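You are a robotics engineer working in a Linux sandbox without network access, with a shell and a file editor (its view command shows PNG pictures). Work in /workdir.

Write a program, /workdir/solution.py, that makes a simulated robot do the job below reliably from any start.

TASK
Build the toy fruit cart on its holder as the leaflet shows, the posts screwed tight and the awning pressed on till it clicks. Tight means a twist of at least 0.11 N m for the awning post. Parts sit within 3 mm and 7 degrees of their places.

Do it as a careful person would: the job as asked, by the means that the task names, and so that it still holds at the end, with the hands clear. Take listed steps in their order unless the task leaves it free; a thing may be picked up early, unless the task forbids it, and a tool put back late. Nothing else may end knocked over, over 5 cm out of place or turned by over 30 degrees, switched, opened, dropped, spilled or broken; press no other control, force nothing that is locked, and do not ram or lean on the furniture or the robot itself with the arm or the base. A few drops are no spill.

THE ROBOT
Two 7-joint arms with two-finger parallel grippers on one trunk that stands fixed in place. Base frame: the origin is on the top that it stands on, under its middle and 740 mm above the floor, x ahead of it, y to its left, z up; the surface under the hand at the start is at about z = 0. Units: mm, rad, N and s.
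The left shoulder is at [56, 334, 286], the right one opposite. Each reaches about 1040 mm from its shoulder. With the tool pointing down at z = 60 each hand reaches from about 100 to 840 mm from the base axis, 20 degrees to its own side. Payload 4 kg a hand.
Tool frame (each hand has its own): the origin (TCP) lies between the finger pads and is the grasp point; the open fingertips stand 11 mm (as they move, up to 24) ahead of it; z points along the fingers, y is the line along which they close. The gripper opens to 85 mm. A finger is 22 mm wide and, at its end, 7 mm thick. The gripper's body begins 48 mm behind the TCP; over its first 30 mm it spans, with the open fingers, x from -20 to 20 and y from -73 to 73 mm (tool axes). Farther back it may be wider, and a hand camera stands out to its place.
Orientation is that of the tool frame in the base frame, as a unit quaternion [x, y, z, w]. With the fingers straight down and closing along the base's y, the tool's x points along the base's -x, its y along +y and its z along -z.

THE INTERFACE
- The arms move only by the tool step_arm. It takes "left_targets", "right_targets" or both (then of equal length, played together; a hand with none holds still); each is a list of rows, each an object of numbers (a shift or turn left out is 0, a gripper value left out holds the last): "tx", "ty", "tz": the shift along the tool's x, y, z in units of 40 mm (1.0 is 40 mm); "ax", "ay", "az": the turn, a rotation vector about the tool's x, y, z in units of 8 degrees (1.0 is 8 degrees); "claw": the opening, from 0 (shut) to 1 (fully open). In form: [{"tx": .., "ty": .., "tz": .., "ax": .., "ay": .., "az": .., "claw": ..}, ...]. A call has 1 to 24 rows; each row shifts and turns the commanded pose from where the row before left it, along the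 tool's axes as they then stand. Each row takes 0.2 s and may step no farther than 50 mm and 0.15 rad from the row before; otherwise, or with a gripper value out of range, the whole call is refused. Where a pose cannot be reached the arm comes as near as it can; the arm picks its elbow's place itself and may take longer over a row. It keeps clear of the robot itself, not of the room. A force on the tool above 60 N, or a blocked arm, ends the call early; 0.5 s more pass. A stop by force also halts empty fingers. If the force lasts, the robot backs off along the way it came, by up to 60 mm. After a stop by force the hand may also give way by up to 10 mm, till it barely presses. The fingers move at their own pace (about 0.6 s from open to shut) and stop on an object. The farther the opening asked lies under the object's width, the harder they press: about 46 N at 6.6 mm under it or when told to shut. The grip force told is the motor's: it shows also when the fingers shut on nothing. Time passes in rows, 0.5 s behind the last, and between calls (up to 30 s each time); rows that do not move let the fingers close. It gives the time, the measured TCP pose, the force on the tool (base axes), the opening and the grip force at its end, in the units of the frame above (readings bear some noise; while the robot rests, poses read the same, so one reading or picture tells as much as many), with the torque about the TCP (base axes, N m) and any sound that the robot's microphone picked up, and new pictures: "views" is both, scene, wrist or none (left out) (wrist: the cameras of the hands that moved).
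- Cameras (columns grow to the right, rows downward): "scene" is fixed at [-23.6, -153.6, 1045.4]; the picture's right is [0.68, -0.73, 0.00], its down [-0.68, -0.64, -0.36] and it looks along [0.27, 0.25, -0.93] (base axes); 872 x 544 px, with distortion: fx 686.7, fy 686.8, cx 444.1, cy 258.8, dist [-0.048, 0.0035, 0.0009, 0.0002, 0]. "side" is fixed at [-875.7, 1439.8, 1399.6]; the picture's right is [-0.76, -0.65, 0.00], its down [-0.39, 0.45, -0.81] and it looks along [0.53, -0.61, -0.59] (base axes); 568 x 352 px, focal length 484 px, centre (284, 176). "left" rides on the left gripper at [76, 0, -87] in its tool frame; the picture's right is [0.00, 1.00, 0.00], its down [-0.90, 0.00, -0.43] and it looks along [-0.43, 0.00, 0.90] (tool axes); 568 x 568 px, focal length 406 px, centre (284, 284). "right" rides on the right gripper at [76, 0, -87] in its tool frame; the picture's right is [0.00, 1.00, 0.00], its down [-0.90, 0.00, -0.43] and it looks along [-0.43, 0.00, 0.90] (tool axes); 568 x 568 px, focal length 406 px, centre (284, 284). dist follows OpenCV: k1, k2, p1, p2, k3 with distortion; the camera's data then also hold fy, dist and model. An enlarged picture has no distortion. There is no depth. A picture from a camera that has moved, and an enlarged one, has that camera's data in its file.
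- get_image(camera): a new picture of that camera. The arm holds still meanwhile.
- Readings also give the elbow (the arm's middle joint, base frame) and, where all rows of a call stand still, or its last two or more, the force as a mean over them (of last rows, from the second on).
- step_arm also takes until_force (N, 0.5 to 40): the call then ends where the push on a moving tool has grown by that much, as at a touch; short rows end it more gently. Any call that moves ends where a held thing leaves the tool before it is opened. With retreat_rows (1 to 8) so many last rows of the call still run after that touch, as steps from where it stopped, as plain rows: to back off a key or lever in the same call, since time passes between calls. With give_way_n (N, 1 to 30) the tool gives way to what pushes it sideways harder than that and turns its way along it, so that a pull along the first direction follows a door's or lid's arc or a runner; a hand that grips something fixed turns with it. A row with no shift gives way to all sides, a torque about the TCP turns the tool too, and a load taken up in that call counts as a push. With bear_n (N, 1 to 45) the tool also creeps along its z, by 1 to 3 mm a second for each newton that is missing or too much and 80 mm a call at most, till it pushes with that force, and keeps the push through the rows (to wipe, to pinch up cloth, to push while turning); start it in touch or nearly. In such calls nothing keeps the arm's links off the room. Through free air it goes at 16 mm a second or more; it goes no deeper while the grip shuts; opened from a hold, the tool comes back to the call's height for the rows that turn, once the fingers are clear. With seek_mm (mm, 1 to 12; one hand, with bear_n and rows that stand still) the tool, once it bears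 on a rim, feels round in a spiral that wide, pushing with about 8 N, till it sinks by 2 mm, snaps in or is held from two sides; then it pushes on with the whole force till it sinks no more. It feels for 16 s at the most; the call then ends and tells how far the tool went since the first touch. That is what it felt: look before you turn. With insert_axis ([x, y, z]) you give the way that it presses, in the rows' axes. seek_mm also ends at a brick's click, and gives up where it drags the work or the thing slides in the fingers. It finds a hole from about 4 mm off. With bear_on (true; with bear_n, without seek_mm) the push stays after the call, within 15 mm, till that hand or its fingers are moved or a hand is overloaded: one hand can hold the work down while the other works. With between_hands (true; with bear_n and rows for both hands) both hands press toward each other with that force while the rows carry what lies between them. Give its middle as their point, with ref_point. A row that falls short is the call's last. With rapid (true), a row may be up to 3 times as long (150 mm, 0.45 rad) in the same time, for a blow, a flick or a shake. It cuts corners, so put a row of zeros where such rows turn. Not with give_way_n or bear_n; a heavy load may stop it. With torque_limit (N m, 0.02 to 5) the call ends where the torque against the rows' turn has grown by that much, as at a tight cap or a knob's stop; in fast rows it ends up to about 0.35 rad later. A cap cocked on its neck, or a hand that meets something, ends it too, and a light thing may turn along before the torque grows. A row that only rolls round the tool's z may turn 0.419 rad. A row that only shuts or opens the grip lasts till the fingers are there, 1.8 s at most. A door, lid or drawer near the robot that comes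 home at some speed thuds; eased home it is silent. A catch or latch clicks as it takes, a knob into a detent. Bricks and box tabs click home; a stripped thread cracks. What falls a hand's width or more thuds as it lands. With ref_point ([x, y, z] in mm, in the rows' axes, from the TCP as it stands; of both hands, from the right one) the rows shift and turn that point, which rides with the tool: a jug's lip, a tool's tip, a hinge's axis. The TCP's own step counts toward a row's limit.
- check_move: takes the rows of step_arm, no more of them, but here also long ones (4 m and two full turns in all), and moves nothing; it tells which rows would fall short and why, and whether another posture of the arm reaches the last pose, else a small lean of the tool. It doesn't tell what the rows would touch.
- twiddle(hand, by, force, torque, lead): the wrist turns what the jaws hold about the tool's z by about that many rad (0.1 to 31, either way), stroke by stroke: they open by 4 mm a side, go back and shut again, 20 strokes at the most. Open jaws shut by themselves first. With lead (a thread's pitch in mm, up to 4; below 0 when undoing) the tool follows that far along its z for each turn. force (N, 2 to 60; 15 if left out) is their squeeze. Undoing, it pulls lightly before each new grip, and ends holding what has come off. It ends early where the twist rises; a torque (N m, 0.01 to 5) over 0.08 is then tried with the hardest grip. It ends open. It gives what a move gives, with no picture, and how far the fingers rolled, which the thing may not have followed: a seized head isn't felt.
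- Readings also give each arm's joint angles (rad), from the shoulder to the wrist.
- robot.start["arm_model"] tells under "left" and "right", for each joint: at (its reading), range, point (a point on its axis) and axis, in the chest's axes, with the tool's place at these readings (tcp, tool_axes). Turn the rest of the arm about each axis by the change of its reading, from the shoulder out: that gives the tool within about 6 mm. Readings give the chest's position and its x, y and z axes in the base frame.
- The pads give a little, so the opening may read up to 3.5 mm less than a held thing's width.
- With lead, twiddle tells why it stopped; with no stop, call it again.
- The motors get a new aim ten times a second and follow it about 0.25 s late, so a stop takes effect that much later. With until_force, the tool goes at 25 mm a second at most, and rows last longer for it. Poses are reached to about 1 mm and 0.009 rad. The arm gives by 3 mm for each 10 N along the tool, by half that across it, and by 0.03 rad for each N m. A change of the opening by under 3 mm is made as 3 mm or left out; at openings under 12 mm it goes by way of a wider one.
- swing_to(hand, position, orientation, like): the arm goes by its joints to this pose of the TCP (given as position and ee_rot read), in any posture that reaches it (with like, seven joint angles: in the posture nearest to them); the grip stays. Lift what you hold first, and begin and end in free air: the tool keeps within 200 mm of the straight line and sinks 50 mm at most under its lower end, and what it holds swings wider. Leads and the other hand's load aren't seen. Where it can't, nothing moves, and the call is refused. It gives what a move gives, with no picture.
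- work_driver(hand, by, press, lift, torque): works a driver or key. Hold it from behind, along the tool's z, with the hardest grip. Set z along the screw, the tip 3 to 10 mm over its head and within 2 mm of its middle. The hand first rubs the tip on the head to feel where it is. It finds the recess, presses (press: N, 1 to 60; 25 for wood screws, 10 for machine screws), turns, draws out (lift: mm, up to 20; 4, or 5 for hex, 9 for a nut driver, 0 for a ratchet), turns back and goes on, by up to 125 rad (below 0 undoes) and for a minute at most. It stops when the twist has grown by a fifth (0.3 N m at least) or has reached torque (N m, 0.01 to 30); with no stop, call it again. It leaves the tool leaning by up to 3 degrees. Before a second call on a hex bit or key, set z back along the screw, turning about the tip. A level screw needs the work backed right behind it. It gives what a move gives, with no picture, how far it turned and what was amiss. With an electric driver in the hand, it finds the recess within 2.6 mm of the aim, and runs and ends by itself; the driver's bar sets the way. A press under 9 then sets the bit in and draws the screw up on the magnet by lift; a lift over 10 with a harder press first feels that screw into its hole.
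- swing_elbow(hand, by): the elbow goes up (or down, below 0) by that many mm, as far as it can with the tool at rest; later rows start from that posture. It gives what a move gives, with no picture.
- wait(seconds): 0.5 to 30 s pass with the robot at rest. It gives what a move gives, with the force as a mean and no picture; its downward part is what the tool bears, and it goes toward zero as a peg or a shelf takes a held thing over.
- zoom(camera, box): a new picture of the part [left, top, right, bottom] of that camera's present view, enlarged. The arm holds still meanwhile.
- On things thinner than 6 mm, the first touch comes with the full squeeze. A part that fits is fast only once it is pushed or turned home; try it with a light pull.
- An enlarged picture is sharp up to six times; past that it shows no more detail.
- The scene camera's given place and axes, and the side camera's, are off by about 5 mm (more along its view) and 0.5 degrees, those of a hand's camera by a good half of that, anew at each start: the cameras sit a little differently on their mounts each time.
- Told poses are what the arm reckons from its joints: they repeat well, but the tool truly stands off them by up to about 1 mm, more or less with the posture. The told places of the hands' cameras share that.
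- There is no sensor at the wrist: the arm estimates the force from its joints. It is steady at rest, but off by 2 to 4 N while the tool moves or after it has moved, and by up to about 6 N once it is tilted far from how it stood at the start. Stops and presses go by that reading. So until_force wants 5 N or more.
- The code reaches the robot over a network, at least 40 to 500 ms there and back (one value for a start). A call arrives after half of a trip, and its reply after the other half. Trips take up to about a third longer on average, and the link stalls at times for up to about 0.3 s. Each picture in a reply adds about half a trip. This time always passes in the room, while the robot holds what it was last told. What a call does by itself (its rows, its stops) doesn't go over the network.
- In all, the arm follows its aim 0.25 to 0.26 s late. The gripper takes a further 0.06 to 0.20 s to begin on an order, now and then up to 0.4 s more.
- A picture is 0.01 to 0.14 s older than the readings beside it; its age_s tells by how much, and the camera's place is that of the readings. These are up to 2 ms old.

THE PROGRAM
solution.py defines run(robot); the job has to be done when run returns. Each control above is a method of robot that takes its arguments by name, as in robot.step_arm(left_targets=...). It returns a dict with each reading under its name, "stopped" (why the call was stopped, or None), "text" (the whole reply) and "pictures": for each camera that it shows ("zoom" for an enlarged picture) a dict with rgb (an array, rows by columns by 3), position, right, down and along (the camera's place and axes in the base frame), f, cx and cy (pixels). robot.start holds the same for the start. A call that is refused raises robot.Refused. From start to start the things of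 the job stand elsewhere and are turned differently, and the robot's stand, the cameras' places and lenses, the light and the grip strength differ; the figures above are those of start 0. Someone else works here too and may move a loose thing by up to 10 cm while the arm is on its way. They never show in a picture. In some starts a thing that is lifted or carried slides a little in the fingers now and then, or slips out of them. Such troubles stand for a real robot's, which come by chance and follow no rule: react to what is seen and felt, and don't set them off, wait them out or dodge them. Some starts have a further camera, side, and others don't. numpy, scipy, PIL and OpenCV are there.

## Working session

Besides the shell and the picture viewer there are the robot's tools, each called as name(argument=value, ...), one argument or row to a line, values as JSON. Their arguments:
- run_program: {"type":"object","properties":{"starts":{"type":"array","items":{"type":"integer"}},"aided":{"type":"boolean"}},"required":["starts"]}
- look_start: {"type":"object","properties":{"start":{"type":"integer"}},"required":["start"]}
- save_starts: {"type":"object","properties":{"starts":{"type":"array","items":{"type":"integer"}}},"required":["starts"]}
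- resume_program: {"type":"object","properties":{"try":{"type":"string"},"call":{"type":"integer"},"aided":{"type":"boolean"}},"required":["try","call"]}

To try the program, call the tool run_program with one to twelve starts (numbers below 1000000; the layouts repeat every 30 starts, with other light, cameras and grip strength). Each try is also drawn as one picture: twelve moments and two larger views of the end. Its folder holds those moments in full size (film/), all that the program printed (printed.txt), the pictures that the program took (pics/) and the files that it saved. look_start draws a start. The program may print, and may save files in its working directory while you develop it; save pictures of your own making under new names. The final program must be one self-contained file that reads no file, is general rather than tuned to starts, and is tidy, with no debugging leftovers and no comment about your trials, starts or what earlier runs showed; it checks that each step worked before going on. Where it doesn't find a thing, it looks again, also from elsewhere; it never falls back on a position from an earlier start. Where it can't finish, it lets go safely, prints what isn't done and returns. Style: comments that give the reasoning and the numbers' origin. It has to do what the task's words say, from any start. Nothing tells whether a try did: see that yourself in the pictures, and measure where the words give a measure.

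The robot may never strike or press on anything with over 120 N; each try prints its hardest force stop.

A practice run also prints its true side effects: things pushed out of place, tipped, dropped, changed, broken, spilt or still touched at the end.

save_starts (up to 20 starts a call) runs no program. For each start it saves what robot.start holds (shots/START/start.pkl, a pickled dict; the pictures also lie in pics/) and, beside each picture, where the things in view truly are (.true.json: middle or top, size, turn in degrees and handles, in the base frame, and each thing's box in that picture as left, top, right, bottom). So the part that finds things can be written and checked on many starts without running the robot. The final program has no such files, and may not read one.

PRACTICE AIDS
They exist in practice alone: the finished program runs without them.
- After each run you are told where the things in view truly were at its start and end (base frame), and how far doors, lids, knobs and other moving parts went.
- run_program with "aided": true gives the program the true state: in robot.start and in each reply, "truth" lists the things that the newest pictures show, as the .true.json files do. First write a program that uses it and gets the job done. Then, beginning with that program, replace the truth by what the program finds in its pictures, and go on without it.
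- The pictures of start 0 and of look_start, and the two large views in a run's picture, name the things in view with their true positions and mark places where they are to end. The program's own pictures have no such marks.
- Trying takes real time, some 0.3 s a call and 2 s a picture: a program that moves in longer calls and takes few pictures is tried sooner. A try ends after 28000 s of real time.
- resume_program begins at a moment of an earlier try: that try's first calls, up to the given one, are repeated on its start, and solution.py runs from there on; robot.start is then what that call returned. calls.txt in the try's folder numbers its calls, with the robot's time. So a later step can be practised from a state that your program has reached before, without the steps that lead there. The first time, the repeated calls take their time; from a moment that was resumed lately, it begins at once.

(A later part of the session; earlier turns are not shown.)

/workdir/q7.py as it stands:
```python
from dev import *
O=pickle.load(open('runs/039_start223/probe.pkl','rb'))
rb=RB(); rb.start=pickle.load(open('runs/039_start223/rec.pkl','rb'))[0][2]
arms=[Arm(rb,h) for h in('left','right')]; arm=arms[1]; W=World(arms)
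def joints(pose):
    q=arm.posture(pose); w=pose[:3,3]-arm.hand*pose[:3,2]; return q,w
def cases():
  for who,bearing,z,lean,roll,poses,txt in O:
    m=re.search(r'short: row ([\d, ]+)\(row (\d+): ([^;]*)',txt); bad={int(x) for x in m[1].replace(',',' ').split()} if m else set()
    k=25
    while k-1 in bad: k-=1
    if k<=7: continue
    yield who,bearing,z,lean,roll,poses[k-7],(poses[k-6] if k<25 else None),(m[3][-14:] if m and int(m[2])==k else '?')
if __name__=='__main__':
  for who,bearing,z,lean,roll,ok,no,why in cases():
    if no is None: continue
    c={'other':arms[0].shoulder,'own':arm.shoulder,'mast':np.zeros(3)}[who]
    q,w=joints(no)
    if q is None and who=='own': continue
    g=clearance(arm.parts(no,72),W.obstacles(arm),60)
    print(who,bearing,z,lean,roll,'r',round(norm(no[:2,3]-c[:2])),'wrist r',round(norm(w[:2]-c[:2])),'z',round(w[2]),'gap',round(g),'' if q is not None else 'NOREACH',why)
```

```bash
cd /workdir && sed -n 1,300p src/g_job.py
```

```text
# ---------------------------------------------------------------- the job

# How far off a pose may be, as three shifts and three turns.
ON_TABLE = (10, 10, 0.7, 0.7, 0.7, 6)
JUST_SEEN = (2, 2, 1, 1.5, 1.5, 2)
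AS_GRASPED = (0.35, 0.5, 0.2, 0.7, 0.4, 1)
SLID = (4, 0.5, 4, 0.7, 5, 0.7)         # the pads fix a part along their closing line, but it can slide between them
ON_HOLDER_PINS = (4, 4, 0.7, 0.4, 0.8, 2)
ON_CART = (3, 3, 2, 2, 2, 3)

# The share of a thing's outline that has to show for a fit to be believed: on the bare table, and between
# the fingers or on the cart, where shade and glare spoil many edges. A wrong pose gets about 0.15 by chance.
IN_THE_OPEN, CROWDED = 0.5, 0.27

# Where a part that met a rim is tried next, in mm from its aim, along and across the cart.
PECKS = [(0, 0), (0, 0.6), (0, -0.6), (0.7, 0), (-0.7, 0), (0.6, 1.1), (-0.6, -1.1), (-0.6, 1.1), (0.6, -1.1)]

PATIENCE = 8    # so many troubles end the job
ROUNDS = 80     # and so do so many attempts at steps: twelve are needed, and a few to clear the way


class Job:
    def __init__(self, robot):
        self.robot = robot
        self.arms = [Arm(robot, "left"), Arm(robot, "right")]
        self.world = World(self.arms)
        self.planner = Planner(self.world, self.arms)
        self.arm = None         # the arm at work; the other one is parked
        self.cart = None        # the cart's frame, as the hand at work last saw it
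        self.unsure = False     # something went wrong since the cart was last inspected
        self.inspected = None   # the steps that were still to do then

    # -- getting about

    def park(self):
        """Folds the arm up over its own base, out of the other's way."""
        self.travel(over(320, self.arm.side * 190, 380, self.arm.side * 135))
        self.arm.swing(self.arm.from_polar((-self.arm.side * 12, 170, 660, 0, -60, 180)))
        self.arm = None

    def use(self, arm):
        if arm is not self.arm:
            if self.arm:
                self.park()
            arm.swing(arm.ready)
            self.arm = arm

    def checked(self, reply):
        """Raises Trouble if the load is gone or the move was cut short."""
        self.check_load(reply)
        if reply["stopped"]:
            raise Trouble(f"a move was stopped: {reply['stopped']}")
        return reply

    def check_load(self, reply):
        arm, thing = self.arm, self.arm.held
        if thing and (arm.opening < 3 or "left the tool" in (reply["stopped"] or "")):
            arm.held, thing.lost = None, True
            raise Trouble(f"the {thing.name} slipped out of the fingers")
        if thing and arm.opening < arm.held_width - 3.5:
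            arm.held_width = arm.opening
            raise Trouble(f"the fingers slid to a narrower part of the {thing.name}")

    def travel(self, goal, opening=None, look=False):
        arm = self.arm
        widest = arm.opening if opening is None else max(opening, arm.opening)
        way = self.planner.route(arm, goal, widest)
        if not way:
            raise Trouble("there is no clear way for the hand")
        reply = self.checked(arm.play(way, opening, look))
        if distance(arm.pose, goal)[0] > 8:
            raise Trouble("the arm fell short of its goal")
        return arm.view(reply) if look else None

    def can_look_from(self, pose):
        arm = self.arm
        return self.planner.room(arm, pose, 85, self.world.obstacles(arm), (0,)) > 11 and self.planner.route(arm, pose, 85)

    def viewpoint(self, spot, z, roll):
        """A pose in reach and clear of things from which the camera looks at about this spot, or None."""
        arm = self.arm
        for inward, lean in product((0, 0.15, 0.3, 0.45), (0, 15)):
            x, y = spot[:2] + inward * (arm.ready[:2, 3] - spot[:2])
            polar = arm.polar(over(x, y, z, 0))
            polar[5] = roll
            # The camera stands 76 mm out and looks 25 degrees inward.
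            polar = arm.polar(arm.from_polar(polar) @ shift(0.4 * (z - spot[2]) - 40))
            polar[1], polar[4], polar[5] = np.clip(polar[1], 250, 620), lean * np.sign(400 - polar[1]), roll
            pose = arm.from_polar(polar)
            if self.can_look_from(pose):
                return pose
        return None

    def look_round(self, spot, z, rolls=(60, 180, 300)):
        """Pictures of a spot from several sides."""
        poses = (self.viewpoint(spot, z, roll) for roll in rolls)
        return [self.travel(pose, 85, look=True) for pose in poses if pose is not None]

    def look_everywhere(self):
        """Yields one spot on the table after another, with pictures of it."""
        for arm in sorted(self.arms, key=lambda arm: arm is not self.arm):
            self.use(arm)
            for x, y in ((300, 60), (450, 150), (450, 400), (200, 450), (120, 150)):
                spot = np.array([x, arm.side * y, 0.0])
                views = self.look_round(spot, 330, (100, 260))
                if views:
                    yield spot, views

    # -- finding things

    def survey(self):
        """Each hand looks ahead, outward, back and inward from above; the scene camera looks once both are parked."""
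        views = []
        for arm in sorted(self.arms, key=lambda arm: abs(arm.pose[1, 3])):
            arm.rise(390 - arm.pose[2, 3], 35, opening=85)
            self.use(arm)
            for x, y, yaw in ((290, 200, 0), (330, 200, 90), (330, 170, 180), (380, 270, 270)):
                views.append(self.travel(over(x, arm.side * y, 380, arm.side * yaw), look=True))
            self.park()
        picture = self.robot.get_image(camera="scene")["pictures"]["scene"]
        views.append(View(picture, camera_of(picture)))
        self.world.find_table(views)
        missing, more = self.world.take_stock(views), self.look_everywhere()
        while missing:
            _, views = next(more, (None, None))
            if views is None:
                raise Trouble("not found: " + ", ".join(missing))
            missing = self.world.take_stock(views)

    def calibrate(self):
        """Looks at the holder from three sides, for the camera's true seat and the holder's handle end."""
        arm, holder = self.arm, self.world.named("holder")[0]
        views = []
        for yaw, z in ((90, 250), (90, 140), (180, 170), (270, 140), (270, 250)):
            pose = over(*holder.pose[:2, 3], z, arm.side * yaw) @ shift(0.3 * (z - 100) - 10)
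            views.append(self.travel(pose, 85, look=True))
        arm.correction, pose = calibrate(holder.shape, holder.pose, views, self.world.seen(holder))
        holder.pose = max(pose, pose @ turn(z=180), key=lambda pose: sum(lettering(view, pose) for view in views))
        self.cart = holder.pose @ ON_HOLDER

    def sight(self, thing, view):
        """Measures a loose thing where it was last known. Tells whether it is there."""
        others, z = self.world.seen(thing), thing.pose[2, 3]
        level = min(standing(thing.name)[2, 3], resting(thing.shape)[2, 3], key=lambda level: abs(level - z))
        if tilt(thing.pose) < 5 and abs(z - level) < 3:
            pose = shift(*thing.pose[:2, 3], level) @ turn(z=heading(thing.pose))
            fit = measure(thing.shape, pose, [view], others, ON_TABLE, (18, 3, 1.5, 1))
        else:
            fit = measure(thing.shape, thing.pose, [view], others, JUST_SEEN, (3, 2, 1))
        if thing.name in NEAR_TWINS:
            twin = measure(thing.shape, fit.pose @ turn(z=NEAR_TWINS[thing.name]), [view], others, JUST_SEEN, (2, 1, 1))
            fit = max(fit, twin, key=lambda fit: fit.score)
        if fit.share > IN_THE_OPEN:
            thing.put(fit.pose)
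        return fit.share > IN_THE_OPEN

    def find_near(self, thing, spot):
        """Looks for a thing all round a spot, whichever way up it lies. Tells whether it was found."""
        views = self.look_round(spot * (1, 1, 0), 230)
        others = self.world.seen(thing)
        fits = Tumbled(thing.shape, views, others).fits(spot, LYING.get(thing.name, [])) if len(views) > 1 else []
        for pose in self.world.look_for(thing.name, views, without=[thing], near=spot) if views else ():
            fits += [measure(thing.shape, pose @ turn(z=yaw), views, others, (3, 3, 2, 3, 3, 5), (4, 2, 1))
                     for yaw in {0, NEAR_TWINS.get(thing.name, 0)}]
        # A flat part's outline also fits upside down, sunk in the table; and a pose that is all but hidden proves nothing.
        fits = [fit for fit in fits if bottom(thing.shape, fit.pose) > -2.5
                and fit.count > 0.035 * len(views) * len(thing.shape.edges)]
        fit = max(fits, key=lambda fit: fit.score, default=None)
        if fit and fit.share > IN_THE_OPEN:
            thing.put(fit.pose)
            thing.failures = []
        return not thing.lost

    def find_again(self, thing):
        """Looks for a thing that was dropped or moved: first near its last place, then all over the table."""
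        if self.find_near(thing, thing.middle):
            return
        for spot, views in self.look_everywhere():
            spot = Tumbled(thing.shape, views, self.world.seen(thing)).lump(spot)
            if spot is not None and self.world.on_table(spot) and self.find_near(thing, spot):
                return
        raise Trouble(f"the {thing.name} cannot be found")

    def see_load(self, view):
        """Measures how the part sits in the fingers. Tells whether that worked.

        One picture tells a small thing's distance poorly. So the part is taken to sit about as it was
        grasped, unless its edges fit clearly better where it has slid or swung to between the pads."""
        arm, thing = self.arm, self.arm.held
        others, pads = self.world.seen(thing), arm.pose @ shift(z=tip_reach(arm.held_width) - 6)

        def swung(angle):
            pose = pads @ turn(y=angle) @ inv(pads) @ thing.pose
            return measure(thing.shape, pose, [view], others, SLID, (10, 2, 1, 1), arm.pose)

        firm = measure(thing.shape, thing.pose, [view], others, AS_GRASPED, (3, 2, 1, 1), pads)
        fits = [swung(0)]
        if max(firm.share, fits[0].share) < 0.5:
            fits += [fit for s in BOTH for angle in (12, 25, 40, 55, 70) if (fit := swung(s * angle)).share > 0.6]
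        fit = max(fits, key=lambda fit: fit.score)
        # The sign's printed border mimics its edges; only its true outline counts as proof.
        if fit.score < 1.25 * firm.score or thing.name == "sign" and fit.count < 1.2 * firm.count:
            fit = firm
        if fit.share > CROWDED:
            arm.grip, thing.pose = inv(arm.pose) @ fit.pose, fit.pose
        return fit.share > CROWDED

    def see_cart(self, views, guides):
        """Measures the cart by these of its parts; all that is on it moves along. Tells whether that worked."""
        members = [thing for thing in self.world.things if thing.name in guides and (thing.on_cart or thing.name == "holder")]
        level = shift(*self.cart[:2, 3]) @ turn(z=heading(self.cart)) @ ON_HOLDER
        fit = measure(guide_shape(guides), level, views, self.world.seen(*members), ON_HOLDER_PINS, (8, 2, 1, 1))
        if fit.share > CROWDED:
            for thing in self.world.things:
                if thing.on_cart:
                    thing.pose = fit.pose @ inv(self.cart) @ thing.pose
            self.cart = fit.pose
        return fit.share > CROWDED

    def place_of(self, thing, step):
        """The step's place, turned as nearly as may be like the thing."""
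        return min((self.cart @ step.place @ turn(z=yaw) for yaw in SYMMETRY.get(thing.name, (0, 180))),
                   key=lambda place: distance(place, thing.pose)[1])

    def in_place(self, thing, step, above=0.0):
        """Is the thing in the step's place, or up to so much above it? The task allows 3 mm and 7 degrees."""
        off = untwist(inv(self.place_of(thing, step)) @ thing.pose)
        off[2] = max(off[2] - above, 0)     # it cannot be lower than its seat, though it may seem so
        off[5] *= thing.name != "post"
        return norm(off[:3]) < 2.7 and norm(off[3:]) < 6.5

    def sits_right(self, thing, step, views):
        """Measures a part that should be in the step's place. Tells whether it is."""
        fit = measure(thing.shape, self.place_of(thing, step), views, self.world.seen(thing), ON_CART, (4, 2, 1))
        thing.put(fit.pose)
        return fit.share > CROWDED and self.in_place(thing, step)

    # -- taking and putting down

    def take(self, thing, hold):
        """Looks and grasps. Returns False if the look calls for a new plan."""
        self.use(hold.arm)
        arm, planned = hold.arm, thing.pose
        thing.failures.append(hold)
        pose = lifted(hold.tool(planned), hold.look_height(thing, planned))
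        if not self.sight(thing, self.travel(pose, hold.opening, look=True)):
            thing.lost = True
            self.find_again(thing)
            return False
        if thing.name == "post":
            thing.pose = thing.pose @ turn(z=heading(inv(thing.pose) @ planned))
        mm, degrees = distance(planned, thing.pose)
        if mm > 15 or degrees > 12 or self.planner.room_to_take(thing, thing.pose, hold) < 1:
            thing.failures.pop()
            return False
        tool, top = hold.tool(thing.pose), hold.look_height(thing, thing.pose)
        self.checked(arm.line(lifted(tool, top - 13)))
        arm.line(tool, 4, until_force=10)
        if arm.pose[2, 3] > tool[2, 3] + 2:
            arm.rise(top)
            raise Trouble(f"the fingers met something on their way to the {thing.name}")
        arm.open_to(0)
        if not -3 < arm.opening - hold.grip.width < 1.5:
            width = arm.opening
            arm.open_to(max(hold.opening, width + 6))
            arm.rise(top)
            raise Trouble(f"the fingers closed to {width:.1f} mm on the {thing.name}")
        # The pads have centred it between them and squared it up.
        arm.held, arm.held_width, arm.grip = thing, arm.opening, inv(arm.pose) @ thing.pose
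        arm.grip[1, 3] = (inv(tool) @ thing.pose)[1, 3]
        return True

    def lift(self):
        """Slowly and straight up, out of whatever the thing stands in."""
        self.checked(self.arm.rise(18, 4))

    def let_go(self, spare):
        """Opens the fingers, draws them up and returns a picture of what they left."""
        arm, thing = self.arm, self.arm.held
        arm.held, thing.failures = None, []
        arm.open_to(max(arm.held_width + spare, 13))
        arm.rise(8, 4)
        return arm.view(arm.rise(max(10, thing.top - arm.pose[2, 3] + 50), 15, look=True))

    def free_spots(self, thing, attitude):
        """Poses of a thing on free table, near both to it and to the cart."""
        obstacles = self.world.seen(thing) + self.world.walls + [(CART_ZONE, self.cart)]
        spots = np.array(list(product(np.arange(120, 520, 30), np.arange(-420, 421, 30), [0])))
        spots = [spot for spot in spots if all(norm(spot - old) > 50 for old in thing.laid_at)]
        for spot in sorted(spots, key=lambda spot: norm(spot - thing.middle) + 0.5 * norm(spot - self.cart[:3, 3])):
            for yaw in range(0, 360, 45):
                place = shift(*spot) @ turn(z=heading(self.cart) + yaw) @ resting(thing.shape, attitude)
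                if self.world.on_table(spot, 100) and clearance([(thing.shape, place)], obstacles) > 25:
                    yield place

    def spot_for(self, thing, arm, grip, opening, attitude, step=None):
        """A free spot on which the thing can be set down as it sits in the tool, and then be got on with."""
        def promising(place):
            if tilt(place) < 1:
                return step is None or self.direct_hold(thing, place, step, arm)[0] < 30
```

```bash
cd /workdir && sed -n 300,580p src/g_job.py
```

```text
                return step is None or self.direct_hold(thing, place, step, arm)[0] < 30
            return self.planner.best_hold(thing, place, arm, lambda _, grip: tilt(grip @ DOWN) < SLANT - 4)[0] < 80

        if tilt(attitude @ inv(grip) @ DOWN) > SLANT:
            return None
        obstacles = self.world.obstacles(arm, thing)
        for _, place in zip(range(300), self.free_spots(thing, attitude)):
            if self.planner.room(arm, place @ inv(grip), opening, obstacles, (0, 30, 70)) > 8 and promising(place):
                return place
        return None

    def direct_hold(self, thing, pose, step, busy):
        """The best hold that serves both to take the thing and to fit it, with its cost."""
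        return self.planner.best_hold(thing, pose, busy, lambda hold, grip: hold.grip.steady and not hold.pitch
                                      and self.planner.goal_for(thing, hold, grip, step, self.cart) is not None)

    def lower(self, goal, force=6):
        """Lowers the load till it bears on something. Returns how far it then is above its goal."""
        arm = self.arm
        self.check_load(arm.line(lifted(goal, -2.5) @ inv(arm.grip), 2, until_force=force))
        return arm.held.pose[2, 3] - goal[2, 3]

    def set_down(self, place):
        arm, thing = self.arm, self.arm.held
        self.see_load(self.travel(lifted(place, 20) @ inv(arm.grip), look=True))
        if self.lower(place) > 2:
            self.lower(place, 9)
        thing.laid_at.append(thing.middle * (1, 1, 0))
        thing.lost = not self.sight(thing, self.let_go(10))

    def move_aside(self, thing, step=None):
        """Moves a thing to a free spot: out of the cart's way, or to where it can be held for its step.

        What has fallen over is set upright. Where the hand has no room for that, it is first laid elsewhere."""
        places = {}

        def suits(hold, grip):
            spots = (self.spot_for(thing, hold.arm, grip, hold.opening, attitude, step) for attitude in attitudes)
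            places[hold] = next((place for place in spots if place is not None), None)
            return places[hold] is not None

        for attitudes in ([turn()], LYING.get(thing.name, [])):
            _, hold = self.planner.best_hold(thing, thing.pose, self.arm, suits)
            if hold:
                if self.take(thing, hold):
                    self.lift()
                    self.set_down(places[hold])
                return
        thing.lost = True       # a second look may show it otherwise
        raise Trouble(f"there is no way to take the {thing.name}")

    # -- fitting

    def aim(self, step, hold):
        """Brings the part to just over its place, by a picture of both it and the cart. Returns its goal."""
        arm, thing = self.arm, self.arm.held
        spin = self.planner.goal_for(thing, hold, arm.grip, step, self.cart)
        if spin is None:
            raise Trouble(f"the {thing.name} cannot be fitted as it is held")
        above = lifted(self.cart @ step.place @ spin, step.entry + 20)
        obstacles = self.world.obstacles(arm)
        sides = [shift(*self.cart[:3, 1] * s * step.aside) @ lifted(above, rise) @ inv(arm.grip)
                 for rise in (0, 25, 50) for s in BOTH]
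        sides.sort(key=lambda pose: (-arm.reaches(pose) * clearance(arm.parts(pose), obstacles, 10), distance(pose, arm.pose)[0]))
        for beside in sides[:2]:
            view = self.travel(beside, look=True)
            if self.see_load(view) and self.see_cart([view], step.guides):
                break
        else:
            raise Trouble(f"the {thing.name} or its place does not show as it should")
        goal = self.cart @ step.place @ spin
        self.checked(arm.line(lifted(goal, step.entry + 20) @ inv(arm.grip), 12))
        self.see_load(arm.view(self.checked(arm.line(lifted(goal, step.entry + 7) @ inv(arm.grip), 6, look=True))))
        self.checked(arm.line(lifted(goal, step.entry + 3) @ inv(arm.grip), 3))
        return goal

    def wriggle(self, goal, height):
        """Circles while the load sinks onto a rim at this height above its goal, so that it slips over."""
        arm = self.arm
        self.checked(arm.line(lifted(goal, height + 1) @ inv(arm.grip), 3))
        spiral = [shift(*carry(turn(z=40 * k), (min(0.4 + k / 18, 1.6), 0, height - 1 - k / 14))) for k in range(36)]
        self.checked(arm.play([step @ goal @ inv(arm.grip) for step in spiral + [shift(z=height - 4)]]))

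    def went_along(self, goal, slack):
        """Has the load come down to this pose? One that catches at an end swings in the fingers before it is felt."""
        self.see_load(self.arm.view())
        off = untwist(inv(goal) @ self.arm.held.pose)
        return off[2] < slack + 1.5 and norm(off[3:5]) < 4

    def insert(self, step, goal, pecks):
        """Lowers the part into its place. Where it meets the rim, it is raised and tried a little to one side."""
        arm, slack = self.arm, step.entry - 3 if step.name in FASTENED else 2.5
        short = step.entry - 9 if step.name == "handle" else 0      # the handle goes over the stud first
        for count, peck in zip(range(5), pecks):
            aim = shift(*self.cart[:3, :2] @ peck) @ goal
            if count:
                self.checked(arm.rise(max(aim[2, 3] + step.entry + 3 - arm.held.pose[2, 3], 1), 2))
            if any(peck):
                self.checked(arm.line(lifted(aim, step.entry + 3) @ inv(arm.grip), 2))
            # The force reading is noisy, so that one stop alone proves nothing.
            if any(self.lower(lifted(aim, short)) < slack for _ in range(2)):
                break
        else:
            return False
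        if short and self.went_along(lifted(aim, short - 2.5), slack):
            # Its eye has 0.5 mm of play on the square boss, and a miss would tip the cart before it is felt.
            self.wriggle(aim, 16.5)
            if not any(self.lower(aim, force) < slack for force in (6, 9)):
                return False
        return self.went_along(goal, slack)

    def screw(self, goal):
        """Turns the post down its stud until the twist has twice risen well past the task's 0.11 N m."""
        arm, thing = self.arm, self.arm.held
        (x, y), yaw = thing.pose[:2, 3], heading(arm.pose @ DOWN)
        arm.held, stops = None, 0
        arm.open_to(arm.held_width + 8)
        for _ in range(9):
            arm.play(arm.arc(arm.aim, over(x, y, arm.pose[2, 3], yaw)))     # the strokes drift off the axis
            if stops == 2:
                break
            reply = arm.order(self.robot.twiddle, by=9, force=15, lead=1.25, torque=0.2)
            tight = "torque asked for" in (reply["stopped"] or "")
            stops = 0 if not tight else stops + 1 if reply["fingers rolled"] < 1 else 1
        arm.held, arm.grip = thing, inv(arm.pose) @ goal
        return stops == 2

    def press(self):
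        """Bears down on the awning, harder and harder, until its catch is heard. Tells whether it was."""
        arm = self.arm

        def bear(force):
            reply = arm.play([arm.aim] * 6, bear_n=force)
            arm.aim = arm.pose
            return any(sound in (reply.get("heard") or "") for sound in ("snap", "click"))

        clicked = any(bear(force) for force in (15, 22, 30, 38, 45, 45))
        bear(7)     # eases off, to just above the force reading's error
        return clicked

    def bring(self, step, hold):
        """Carries the part from where it was grasped into its place. Returns that place."""
        arm, pecks = self.arm, cycle(PECKS)
        self.lift()
        for _ in range(4):
            goal = self.aim(step, hold)
            if self.insert(step, goal, pecks):
                return goal
            short = bottom(arm.held.shape, lifted(goal, step.entry + 8)) - bottom(arm.held.shape, arm.held.pose)
            self.checked(arm.rise(max(short, 5), 3))
        raise Trouble(f"the {step.name} does not go in")

    def fit(self, number):
        """Does one of the leaflet's steps, or something towards it."""
        step = STEPS[number]
        loose = [thing for thing in self.world.named(step.name) if not thing.on_cart]
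        started = [thing for thing in loose if step.name in FASTENED and self.in_place(thing, step, step.entry - 5)]
        (_, hold), thing = min([(self.direct_hold(thing, thing.pose, step, self.arm), thing)
                                for thing in started or [thing for thing in loose if self.in_the_way(thing)] or loose],
                               key=lambda option: option[0][0])
        if hold is None:
            return self.move_aside(thing, step)
        if not self.take(thing, hold):
            return
        goal = self.place_of(thing, step) if started else self.bring(step, hold)
        fast = self.screw(goal) if step.name == "post" else self.press() if step.name == "awning" else True
        seated = self.sits_right(thing, step, [self.let_go(RELEASE)])
        # A second look decides about a part that does not show well from here.
        if not (fast and (seated or self.sits_right(thing, step, self.look_at_cart()))):
            thing.lost = True
            raise Trouble(f"the {thing.name} is not home")
        thing.step = number

    # -- the whole

    def in_the_way(self, thing):
        """Is it a loose part that lies where the cart is to stand?"""
        return (thing.name in GRIPS and not thing.on_cart
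                and clearance([(thing.shape, thing.pose)], [(CART_ZONE, self.cart)]) < 4)

    def steps_to_do(self):
        return sorted(set(range(len(STEPS))) - {thing.step for thing in self.world.things})

    def look_at_cart(self):
        """Measures the cart in pictures from both its sides, and returns them."""
        fitted = [thing for thing in self.world.things if thing.on_cart]
        top = max([thing.top for thing in fitted] + [60])
        poses = (self.cart @ turn(z=90 * s) @ shift(-0.45 * top - 35, 0, top + 60) @ DOWN for s in BOTH)
        views = [self.travel(pose, 85, look=True) for pose in poses if self.can_look_from(pose)]
        self.see_cart(views, tuple(sorted({thing.name for thing in fitted} & {"chassis", "deck"})) or ("holder",))
        return views

    def inspect(self):
        """Checks the parts that only lie on the cart and are not yet shut in. What has shifted counts as loose again."""
        fitted = [thing for thing in self.world.things if thing.on_cart]
        shut = max([thing.step + (thing.name in FASTENED) for thing in fitted if thing.name in LIDS + FASTENED] + [0])
        free = [thing for thing in fitted if thing.step >= shut]
        views = self.look_at_cart() if free else []
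        for thing in free:
            if views and not self.sits_right(thing, STEPS[thing.step], views):
                thing.step, thing.lost = None, True
        self.find_lost()

    def find_lost(self):
        for thing in self.world.things:
            if thing.lost:
                self.find_again(thing)
                for number in self.steps_to_do():
                    if STEPS[number].name == thing.name not in FASTENED and self.in_place(thing, STEPS[number]):
                        thing.step = number

    def put_down(self):
        """Frees the hand."""
        arm, thing = self.arm, self.arm.held
        if thing:
            for attitude in [turn()] + LYING.get(thing.name, []):
                place = self.spot_for(thing, arm, arm.grip, arm.opening + 10, attitude)
                if place is not None:
                    return self.set_down(place)
            raise Trouble(f"there is no room to put the {thing.name} down")

    def advance(self):
        """Does the next thing that needs doing. Tells whether the cart is complete."""
        self.put_down()
        self.find_lost()
        to_do = self.steps_to_do()
        if self.unsure or not to_do or STEPS[to_do[0]].name in LIDS and to_do != self.inspected:
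            self.inspect()
            self.unsure, self.inspected, to_do = False, to_do, self.steps_to_do()
        if to_do:
            thing = next(filter(self.in_the_way, self.world.things), None)
            if thing and (thing.name != STEPS[to_do[0]].name or to_do[0] == 0):
                self.move_aside(thing)
            else:
                self.fit(to_do[0])
        return not to_do

    def work(self):
        troubles = 0
        for _ in range(ROUNDS):
            try:
                if self.advance():
                    return
            except (Trouble, self.robot.Refused) as trouble:
                print("Trouble:", trouble)
                troubles, self.unsure = troubles + 1, True
                if troubles == PATIENCE:
                    break
        raise Trouble("too much went wrong")

    def build(self):
        self.survey()
        for arm in reversed(self.arms):
            self.use(arm)
            self.calibrate()
        self.work()

    def stand_back(self):
        """Puts down what the hand holds, if need be right where it is, and takes the hand away."""
        arm = self.arm

        def give_up_load():
            if arm.held:
                arm.line(lifted(arm.pose, 25 - arm.pose[2, 3]), 5, until_force=6)
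                self.let_go(10)

        for action in (self.put_down, give_up_load, self.park) if arm else ():
            try:
                action()
            except (Trouble, self.robot.Refused) as trouble:
                print("Trouble:", trouble)


def run(robot):
    job = Job(robot)
    try:
        job.build()
        print("The cart is built.")
    except (Trouble, robot.Refused) as trouble:
        print(f"Stopped, as {trouble}. Not fitted:", ", ".join(STEPS[number].name for number in job.steps_to_do()))
    job.stand_back()
```

```bash
cd /workdir && cat zdev.py build.py ed.py st.sh lg.sh js.py q1.py q9.py
```

```text
# ======== development harness
import pickle as _pk, time as _time, traceback as _tb, os as _os
np.set_printoptions(precision=2, suppress=True, linewidth=200)
_LOG=[]; _REC=[]; _TR=[]
def log(*a):
    _LOG.append(' '.join(str(x) for x in a))
    if SAVE:
        with open('log.txt','a') as f: f.write(_LOG[-1]+'\n')
def _fmt(T): return f"[{T[0,3]:.1f} {T[1,3]:.1f} {T[2,3]:.1f} y{heading(T):.1f} t{angle_between(T[:3,2],(0,0,np.sign(T[2,2]) or 1)):.1f}]"
class _Robot:
    def __init__(s,robot,replay=None):
        s.r=robot; s.replay=list(replay[1:]) if replay else []; s.start=replay[0][2] if replay else robot.start; s.Refused=robot.Refused
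        _REC.append(('start',{},{**s.start,'pictures':{}})); s.t=_time.process_time()
    def __getattr__(s,name):
        def call(**k):
            cpu=_time.process_time()-s.t
            if s.replay:
                n,_,r=s.replay.pop(0)
                if n!=name: raise RuntimeError(f'replay mismatch at {len(_REC)}: {n} vs {name}')
            elif _ARMED and name=='step_arm' and len(rows:=k.get('left_targets') or k.get('right_targets'))>=6:
                _ARMED.clear(); j=int(_RNG.integers(1,len(rows)-2)); rows=[dict(x) for x in rows[:j+2]]; w=_JOB[0].arm.held_width
                rows[j]['claw']=min(1.0,(w+14)/85); rows+=[{'claw':0.0}]
                r=dict(s.r.step_arm(**{_JOB[0].arm.name+'_targets':rows},views='none')); r['stopped']='INJECTED: the held thing left the tool'
            else: r=getattr(s.r,name)(**k)
            _REC.append((name,k,{**r,'pictures':{c:{a:b for a,b in p.items() if a!='rgb'} for c,p in (r.get('pictures') or {}).items()}}))
            h='left' if 'left_targets' in k else 'right' if 'right_targets' in k else k.get('hand') or k.get('camera')
            o={a:b for a,b in k.items() if not a.endswith('targets') and a not in('hand','position','orientation','like') and b!='none'}
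            txt=f"#{len(_REC)-1} {name} {h} n{len(k.get(str(h)+'_targets',[]))} {o or ''}"
            if f'{h}_position' in r:
                T=shift(*r[h+'_position']); T[:3,:3]=Rotation.from_quat(r[h+'_ee_rot']).as_matrix()
                extra=[l for l in r['text'].split('\n') if l.strip() and not l.startswith(('left_','right_','chest','clock','truth','head pan','left joints','right joints'))]
                txt+=f" t={r['clock']:.0f} {_fmt(T@inv(DOWN))} w{r[h+'_gripper_width']} F{np.array(r[h+'_contact_force'])} M{np.array(r[h+'_ft_torque'])} {(r['stopped'] or '').split(';')[0].replace('the force on the tool changed by as much as was asked','TOUCH')} {' | '.join(e for e in extra if not r['stopped'] or r['stopped'][:40] not in e)[:400]}"
            log(txt+(f' cpu{cpu:.0f}' if cpu>1.5 else ''))
            s.t=_time.process_time()
            return r
        return call
_measure=measure; _FITS=[]
def measure(shape,pose,views,others,sigma,reaches,axes=None):
    f=_measure(shape,pose,views,others,sigma,reaches,axes)
    import sys
    who=sys._getframe(1).f_code.co_name
    if who not in('look_for','calibrate') and not(who=='<listcomp>' and sys._getframe(2).f_code.co_name=='calibrate'):
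        n=[k for k,v in SHAPES.items() if v is shape]; A=shift(*carry(pose,shape.middle)) if axes is None else axes
        log(f"   {who} {n[0] if n else 'guide'} {_fmt(f.pose)} d{untwist(inv(A)@f.pose@inv(pose)@A)} share {f.share:.2f} score {f.score:.2f} fit{len(_FITS)}")
        _FITS.append(None if SAVE else (shape,f.pose,views,others) if KEEP is None or len(_FITS) in KEEP else None)
    return f
def _wrap(cls,name):
    f=getattr(cls,name)
    def g(self,*a,**k):
        d=[x.name+(_fmt(x.pose) if isinstance(x,Thing) else '') if hasattr(x,'name') else f'{x.arm.name} lean{x.lean} pitch{x.pitch:.0f} flip{x.flip} {x.grip[:4]} o{x.opening}' if isinstance(x,Hold) else x if isinstance(x,int) else '' for x in a]
        log(f"== {name}",*d)
        try: return f(self,*a,**k)
        except Trouble as e:
            if not getattr(e,'told',0): log('!! TROUBLE',e); e.told=1
            if 'cannot be found' in str(e): raise RuntimeError('dev stop')
            if e.told==1:
                e.told=2; _TR.append(str(e))
                if _TR[-3:]==[str(e)]*3 and 'slipped' not in str(e): raise RuntimeError('dev stop, thrice the same')
            raise
    setattr(cls,name,g)
_stock=World.take_stock
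def _take_stock(self,views):
    m=_stock(self,views); log('stock',self.low,self.high,' '.join(t.name+_fmt(t.pose) for t in self.things),'missing',m); return m
World.take_stock=_take_stock
_run=run; _print=print
def print(*a): log('PRINT',*a); (not QUIET) and _print(*a)
QUIET=True; KEEP=None; REPLAY=None; SAVE=True; SNAP=None; _SNAPS={}
def _snap(job):
    w=job.world
    return dict(clock=max(r[2].get('clock',0) for r in _REC[-3:]),things=[(t.name,t.pose.copy(),{k:v for k,v in t.__dict__.items() if k not in('name','pose','shape','failures')}) for t in w.things],low=w.low,high=w.high,cart=job.cart.copy(),arm=job.arm and job.arm.name,corr=[a.correction for a in job.arms],aims=[a.aim for a in job.arms])
def _restore(job,d):
    w=job.world
    for n,p,e in d['things']: t=Thing(n,p); t.__dict__.update(e); w.things.append(t)
    w.fence(d['low'],d['high']); job.cart=d['cart']
    for a,c in zip(job.arms,d['corr']):
        a.correction=c
        if a.name==d['arm']: job.arm=a
_fit=Job.fit
def _fit2(self,step,*a):
    _SNAPS[len(_REC)-1+(SNAP[1] if SNAP else 0)]=dict(_snap(self),step=step); return _fit(self,step,*a)
Job.fit=_fit2
DROP=(); SEED=0; _ARMED=[]; _DONE=set(); _JOB=[]; _RNG=None
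_aim=Job.aim
def _aim2(self,step,hold):
    global _RNG
    n=[i for i,x in enumerate(STEPS) if x is step][0]
    if _RNG is None: _RNG=np.random.default_rng(SEED+int(abs(self.cart[0,3])*1000)%1000)
    if n in DROP and n not in _DONE: _DONE.add(n); _ARMED.append(1); _JOB[:]=[self]
    return _aim(self,step,hold)
Job.aim=_aim2
#EXPERIMENT
for _n in ('take','move_aside','set_down','aim','insert','screw','press','fit','find_again','find_near','wriggle','calibrate','put_down_x','inspect','stand_back'):
    if hasattr(Job,_n): _wrap(Job,_n)
def run(robot):
    replay=None
    if REPLAY:
        import sys; sys.path.insert(0,'/workdir'); import recs; replay=recs.rec(*REPLAY)
    global SNAP
    st=replay[0][2] if replay else robot.start
    if st['clock']>0 and not SNAP:
        import glob
        best=(1e9,None)
        for p in sorted(glob.glob('/workdir/runs/*/snaps.pkl'))[::-1]:
            if p<'/workdir/runs/026': break
            for n,d in _pk.load(open(p,'rb')).items():
                e=sum(norm(a[:3,3]-st[h+'_position']) for a,h in zip(d['aims'],('left','right')))+(abs(d['clock']-st['clock'])/30 if 'clock' in d else 0.3)
                if e<best[0]: best=(e,(p.split('/')[-2],n))
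        SNAP=best[1]; log('SNAP',best)
    try:
        if SNAP:
            d=_pk.load(open(f'/workdir/runs/{SNAP[0]}/snaps.pkl','rb'))[SNAP[1]]
            pass
            job=Job(_Robot(robot,replay)); _restore(job,d)
            job.work(); job.stand_back()
        else: _run(_Robot(robot,replay))
    except Exception as e:
        log(repr(e) if isinstance(e,Trouble) else _tb.format_exc()); _print('EXC',repr(e))
    finally:
        if SAVE:
            open('log.txt','w').write('\n'.join(_LOG)+'\n'); _pk.dump(_REC,open('rec.pkl','wb')); _pk.dump(_SNAPS,open('snaps.pkl','wb'))
import sys,glob
src='\n\n\n'.join(open(p).read().strip('\n') for p in sorted(glob.glob('/workdir/src/*.py')))+'\n'
if sys.argv[1:]!=['final']:
    src+='\n\n'+open('/workdir/zdev.py').read().replace('#EXPERIMENT','\n'.join(open(a).read() if a.endswith('.py') else a for a in sys.argv[1:]))
open('/workdir/solution.py','w').write(src)
def sub(p,a,b):
    p={'A':'src/a_base.py','M':'src/b_models.py','V':'src/c_vision.py','R':'src/d_arm.py','W':'src/e_world.py','P':'src/f_plan.py','J':'src/g_job.py'}.get(p,p)
    s=open(p).read(); assert s.count(a)==1,(p,a,s.count(a)); open(p,'w').write(s.replace(a,b))
#!/bin/bash
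# short status of runs: st.sh 026
for d in runs/$1_*; do echo "--- $d calls $(grep -c '^#' $d/log.txt) $(grep -o '== move_aside [a-z]*' $d/log.txt | cut -c15- | tr '\n' ' ')"
awk '/^#/{n=$1} /^== insert/{k=$3;c=0;f=1;next} /^#/&&f&&/until_force/{c++} /^==|sits_right/{if(f&&c>2)print "   pecks",k,c;f=0} /TROUBLE|PRINT (Sto|The)|Traceback|Error|^== find_again|heard/{if(/heard/){h=$0;sub(/.*heard/,"heard",h);b=$0;sub(/.*bear_n.: /,"",b);print "  ",n,h,(/bear_n/?b+0:"")}else print "  ",n,substr($0,1,110)}' $d/log.txt | head -${2:-14}; done
#!/bin/bash
# lg.sh run from-call [to-call]
awk -v a="$2" -v b="${3:-99999}" '/^#/{n=substr($1,2)+0} n>=a && n<=b' runs/$1/log.txt | sed 's/step_arm //; s/{.views.: .wrist.}/V/; s/stopped in row/row/; s/until_force/uf/; s/ (left hand)//; s/ (right hand)//' | if [ -z "$M" ]; then sed 's/ M\[[^]]*\]//'; else cat; fi | cut -c1-${W:-170}
# a job restored from a snapshot, with the current code, no robot
import os; os.environ['OMP_NUM_THREADS']='1'; os.environ['OPENBLAS_NUM_THREADS']='1'
import pickle,numpy as np,time
exec(compile(open('/workdir/solution.py').read(),'/workdir/solution.py','exec'))
SAVE=False; print=_print
def job_from(run,n):
    R=pickle.load(open(f'/workdir/runs/{run}/rec.pkl','rb'))
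    class Rb: start=R[0][2]; Refused=KeyError
    job=Job(Rb); d=pickle.load(open(f'/workdir/runs/{run}/snaps.pkl','rb'))[n]; _restore(job,d)
    for a,p in zip(job.arms,d['aims']): a.aim=a.pose=p
    return job
exec(open('js.py').read())
import pickle
print(list(pickle.load(open('runs/034_start53/snaps.pkl','rb'))))
job=job_from('034_start53',max(pickle.load(open('runs/034_start53/snaps.pkl','rb'))))
for t in job.world.things: print(t.name,_fmt(t.pose),t.step)
print(job.world.low,job.world.high)
th=job.world.named('awning')[0]; P=job.planner
n=0
for cost,h in P.holds(th,th.pose,job.arm):
    tool,top=h.tool(th.pose),h.look_height(th,th.pose)
    own=P.room(h.arm,tool,h.opening,[(th.shape,th.pose)],(0,top/4))
    r=P.room_to_take(th,th.pose,h)
    g=P.goal_for(th,h,inv(tool)@th.pose,STEPS[10],job.cart)
    print(round(cost),h.arm.name,h.grip[:3],h.flip,h.lean,h.opening,round(own,1),round(r,1),g is not None)
    n+=1
    if n>30: break
from dev import *
rb=RB()
for run in sorted(glob.glob('runs/03[2348]*/rec.pkl')):
    R=pickle.load(open(run,'rb'))
    if R[0][2]['clock']>0: continue
    rb.start=R[0][2]; arms=[Arm(rb,h) for h in('left','right')]; rows=[]
    for i,(n,a,r) in enumerate(R):
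        for arm in arms:
            if i>20 and n=='step_arm' and arm.name+'_targets' in a:
                arm.read(r); q=arm.posture(arm.pose)
                if q is None: continue
                b=-arm.side*q[0]; e=arm.shoulder+arm.upper*np.array([math.sin(q[1])*math.cos(b),math.sin(q[1])*math.sin(b),math.cos(q[1])])
                E=np.array(r[arm.name+'_elbow']); rows.append((i,norm(E-e),e[2]-E[2],E[2],r[arm.name+'_joint angles'][2]))
    A=np.array(rows); k=A[:,1].argmax()
    print(run[5:-8],'drift p50/p90/max',np.percentile(A[:,1],[50,90,100]).round(),'at',int(A[k,0]),'sag',A[:,2].max().round(),'minz',A[:,3].min(),'q3',np.abs(A[:,4]).max())
```

```bash
cd /workdir && cat q8.py; grep -n "TROUBLE\|== take\|== fit\|out of reach\|== move" runs/038_start223/log.txt | cut -c1-220 | head -30; grep -n "TROUBLE\|out of reach" runs/038_start237/log.txt | cut -c1-260 | head -20
```

```text
from q7 import *
for run in sorted(glob.glob('runs/0[23]*/rec.pkl')):
    R=pickle.load(open(run,'rb'))
    if R[0][2]['clock']>0 or 'arm_model' not in R[0][2]: continue
    rb.start=R[0][2]; arms=[Arm(rb,h) for h in('left','right')]; W=World(arms); k=0
    for i,(n,a,r) in enumerate(R):
        for arm in arms:
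            if n=='step_arm' and arm.name+'_targets' in a:
                arm.read(r); bad='out of reach' in r['text']
                gs=[clearance(arm.parts(arm.pose),[o],60) for o in W.obstacles(arm)]
                if bad:
                    k+=1
                    if k<7 : print(run[5:-8],i,arm.name,arm.pose[:3,3].round(),np.round(gs),re.findall(r'\(row \d+: ([^;]*)',r['text']) if bad else '')
36:== move_aside wheels[242.8 69.3 24.9 y109.7 t0.0]
37:== take wheels[242.8 69.3 24.9 y109.7 t0.0] left lean0 pitch0 flip0 ((0, -36, 0), -9.5, 0, 10.2) o24.2
54:== move_aside handle[189.6 -58.8 -0.0 y5.3 t0.0]
55:== take handle[189.6 -58.8 -0.0 y5.3 t0.0] left lean0 pitch0 flip0 ((-35, 0, 5.6), 2.6, 0, 11) o25
71:== fit 0
72:== take chassis[179.4 306.7 0.0 y83.6 t0.0] right lean0 pitch0 flip180 ((0, 0, 12), 5, 0, 58) o72
78:#58 step_arm right n6 {'views': 'wrist'} t=192 [185.8 305.7 89.7 y-96.3 t0.1] w72.1 F[ 0.5 -1.4  0.5] M[ 0.23 -0.07  0.09]  right hand out of reach, approached as far as the arm can: row 4 (row 4: the arm would meet t
79:!! TROUBLE the arm fell short of its goal
82:== fit 0
83:== take chassis[179.4 306.7 0.0 y83.6 t0.0] right lean0 pitch0 flip180 ((-12, 0, 12), 5, 0, 58) o72
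84:#59 step_arm right n11 {'views': 'wrist'} t=195 [183.7 295.6 87.2 y-96.3 t0.3] w72.4 F[-0.7 -1.  -0.1] M[ 0.14 -0.02  0.19]  right hand out of reach, approached as far as the arm can: row 9 (row 9: the arm would meet 
87:== fit 0
88:== take chassis[181.1 310.8 1.0 y-96.3 t0.1] right lean0 pitch0 flip0 ((12, 0, 12), 5, 0, 58) o72
89:#60 step_arm right n11 {'views': 'wrist'} t=198 [183.3 299.2 87.9 y-96.3 t0.2] w72.4 F[1.3 0.3 0.4] M[-0.05  0.25  0.08]  right hand out of reach, approached as far as the arm can: row 9 (row 9: the arm would meet the
92:#61 step_arm right n1  t=200 [183.2 299.1 86.3 y-96.3 t0.4] w72.1 F[ 0.1 -0.9  0.4] M[0.2  0.07 0.09]  right hand out of reach, approached as far as the arm can: row 1 (row 1: the arm would meet the robot's body; shor
93:#62 step_arm right n15 {'until_force': 10} t=203 [183.1 298.8 78.5 y-96.3 t0.2] w72.1 F[ 1.9 -1.9  0.9] M[0.39 0.09 0.02]  right hand out of reach, approached as far as the arm can: row 3 (row 3: the arm would meet th
95:!! TROUBLE the fingers met something on their way to the chassis
98:== fit 0
99:== take chassis[179.8 311.0 0.5 y-96.3 t0.4] right lean0 pitch0 flip0 ((0, 0, 12), 5, 0, 58) o72
100:#64 step_arm right n12 {'views': 'wrist'} t=210 [185.4 311.2 87.2 y-96.2 t0.5] w72.1 F[ 1.8 -1.6  0.4] M[0.17 0.28 0.08]  right hand out of reach, approached as far as the arm can: row 10 (row 10: the arm would meet 
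103:#65 step_arm right n1  t=211 [184.5 311.5 85.4 y-96.2 t0.5] w72.1 F[ 1.5 -1.9  1. ] M[0.26 0.22 0.1 ]  right hand out of reach, approached as far as the arm can: row 1 (row 1: the arm would meet the robot's body; sho
104:#66 step_arm right n15 {'until_force': 10} t=212 [184.5 311.3 83.5 y-96.2 t0.5] w72.1 F[ 1.7 -1.7  1.2] M[0.26 0.19 0.06]  right hand out of reach, approached as far as the arm can: row 2 (row 2: the arm would meet t
105:#67 step_arm right n3  t=213 [184.5 311.3 83.7 y-96.2 t0.5] w72.1 F[ 1.8 -1.7  1.1] M[0.26 0.2  0.06]  right hand out of reach, approached as far as the arm can: row 1 (row 1: the arm would meet the robot's body; sho
106:!! TROUBLE the fingers met something on their way to the chassis
109:== fit 0
110:== take chassis[181.0 311.4 1.2 y-96.2 t0.2] right lean0 pitch0 flip0 ((-12, 0, 12), 5, 0, 58) o72
111:#68 step_arm right n11 {'views': 'wrist'} t=216 [186.8 323.6 87.8 y-96.2 t0.1] w72.1 F[ 0.2 -0.6  0.5] M[ 0.3   0.01 -0.01]  right hand out of reach, approached as far as the arm can: row 9 (row 9: the arm would meet
114:#69 step_arm right n1  t=217 [186.4 323.7 86.7 y-96.2 t0.1] w72.1 F[ 1.  -0.9  0.4] M[0.31 0.13 0.02]  right hand out of reach, approached as far as the arm can: row 1 (row 1: the arm would meet the robot's body; sho
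115:#70 step_arm right n15 {'until_force': 10} t=218 [186.5 323.6 85.8 y-96.2 t0.0] w72.1 F[ 0.1 -1.5  1.3] M[0.34 0.02 0.07]  right hand out of reach, approached as far as the arm can: row 2 (row 2: the arm would meet t
116:#71 step_arm right n3  t=219 [186.4 323.6 86.8 y-96.3 t0.1] w72.4 F[-0.1 -1.6  0.7] M[0.35 0.   0.06]  right hand out of reach, approached as far as the arm can: row 1 (row 1: the arm would meet the robot's body; sho
66:#51 step_arm right n1  t=181 [173.9 398.7 79.2 y103.8 t16.1] w72.5 F[1.9 0.2 3.1] M[-0.12  0.29 -0.07]  right hand out of reach, approached as far as the arm can: row 1 (row 1: the arm would meet the robot's body; short by 8.0 mm and 0.0 rad)
67:#52 step_arm right n13 {'until_force': 10} t=182 [174.4 398.0 74.5 y103.8 t16.1] w72.5 F[1.7 0.2 3.2] M[-0.14  0.25 -0.1 ]  right hand out of reach, approached as far as the arm can: row 3 (row 3: the arm would meet the robot's body; short by 4.0 mm and 0.0
68:#53 step_arm right n3  t=183 [174.3 398.2 79.7 y103.8 t16.1] w72.5 F[ 2.1 -1.1  2.4] M[0.21 0.31 0.01]  right hand out of reach, approached as far as the arm can: row 1 (row 1: the arm would meet the robot's body; short by 14.0 mm and 0.0 rad)
69:!! TROUBLE the fingers met something on their way to the chassis
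74:#54 step_arm right n24  t=184 [174.2 398.2 79.3 y103.8 t16.1] w72.5 F[ 2.  -1.1  2.5] M[0.22 0.27 0.  ]  right hand out of reach, approached as far as the arm can: row 1 (row 1: the arm would meet the robot's body; short by 25.0 mm and 0.0 rad)
76:!! TROUBLE the arm fell short of its goal
291:!! TROUBLE the deck slipped out of the fingers
328:!! TROUBLE the fingers slid to a narrower part of the deck
473:#239 step_arm left n24  t=820 [243.9 50.5 142.0 y-138.6 t0.4] w24.4 F[-0.1 -0.8  0. ] M[0.15 0.08 0.07]  left hand out of reach, approached as far as the arm can: row 11 (row 11: joint 6, 7 at its end (1 is at the shoulder); short by 1.0 mm and 0.122 rad)
474:#240 step_arm left n4  t=821 [242.9 50.4 142.3 y-138.6 t0.4] w24.4 F[ 0.3 -0.4 -0.1] M[0.08 0.17 0.06]  left hand out of reach, approached as far as the arm can: row 1 (row 1: joint 6, 7 at its end (1 is at the shoulder); short by 1.0 mm and 0.122 rad)
476:#242 step_arm left n21  t=866 [243.3 49.2 140.3 y-138.3 t0.4] w24.4 F[-0.5 -0.9 -1.3] M[0.13 0.2  0.08]  left hand out of reach, approached as far as the arm can: row 4 (row 4: joint 6, 7 at its end (1 is at the shoulder); short by 1.0 mm and 0.105 rad)
```

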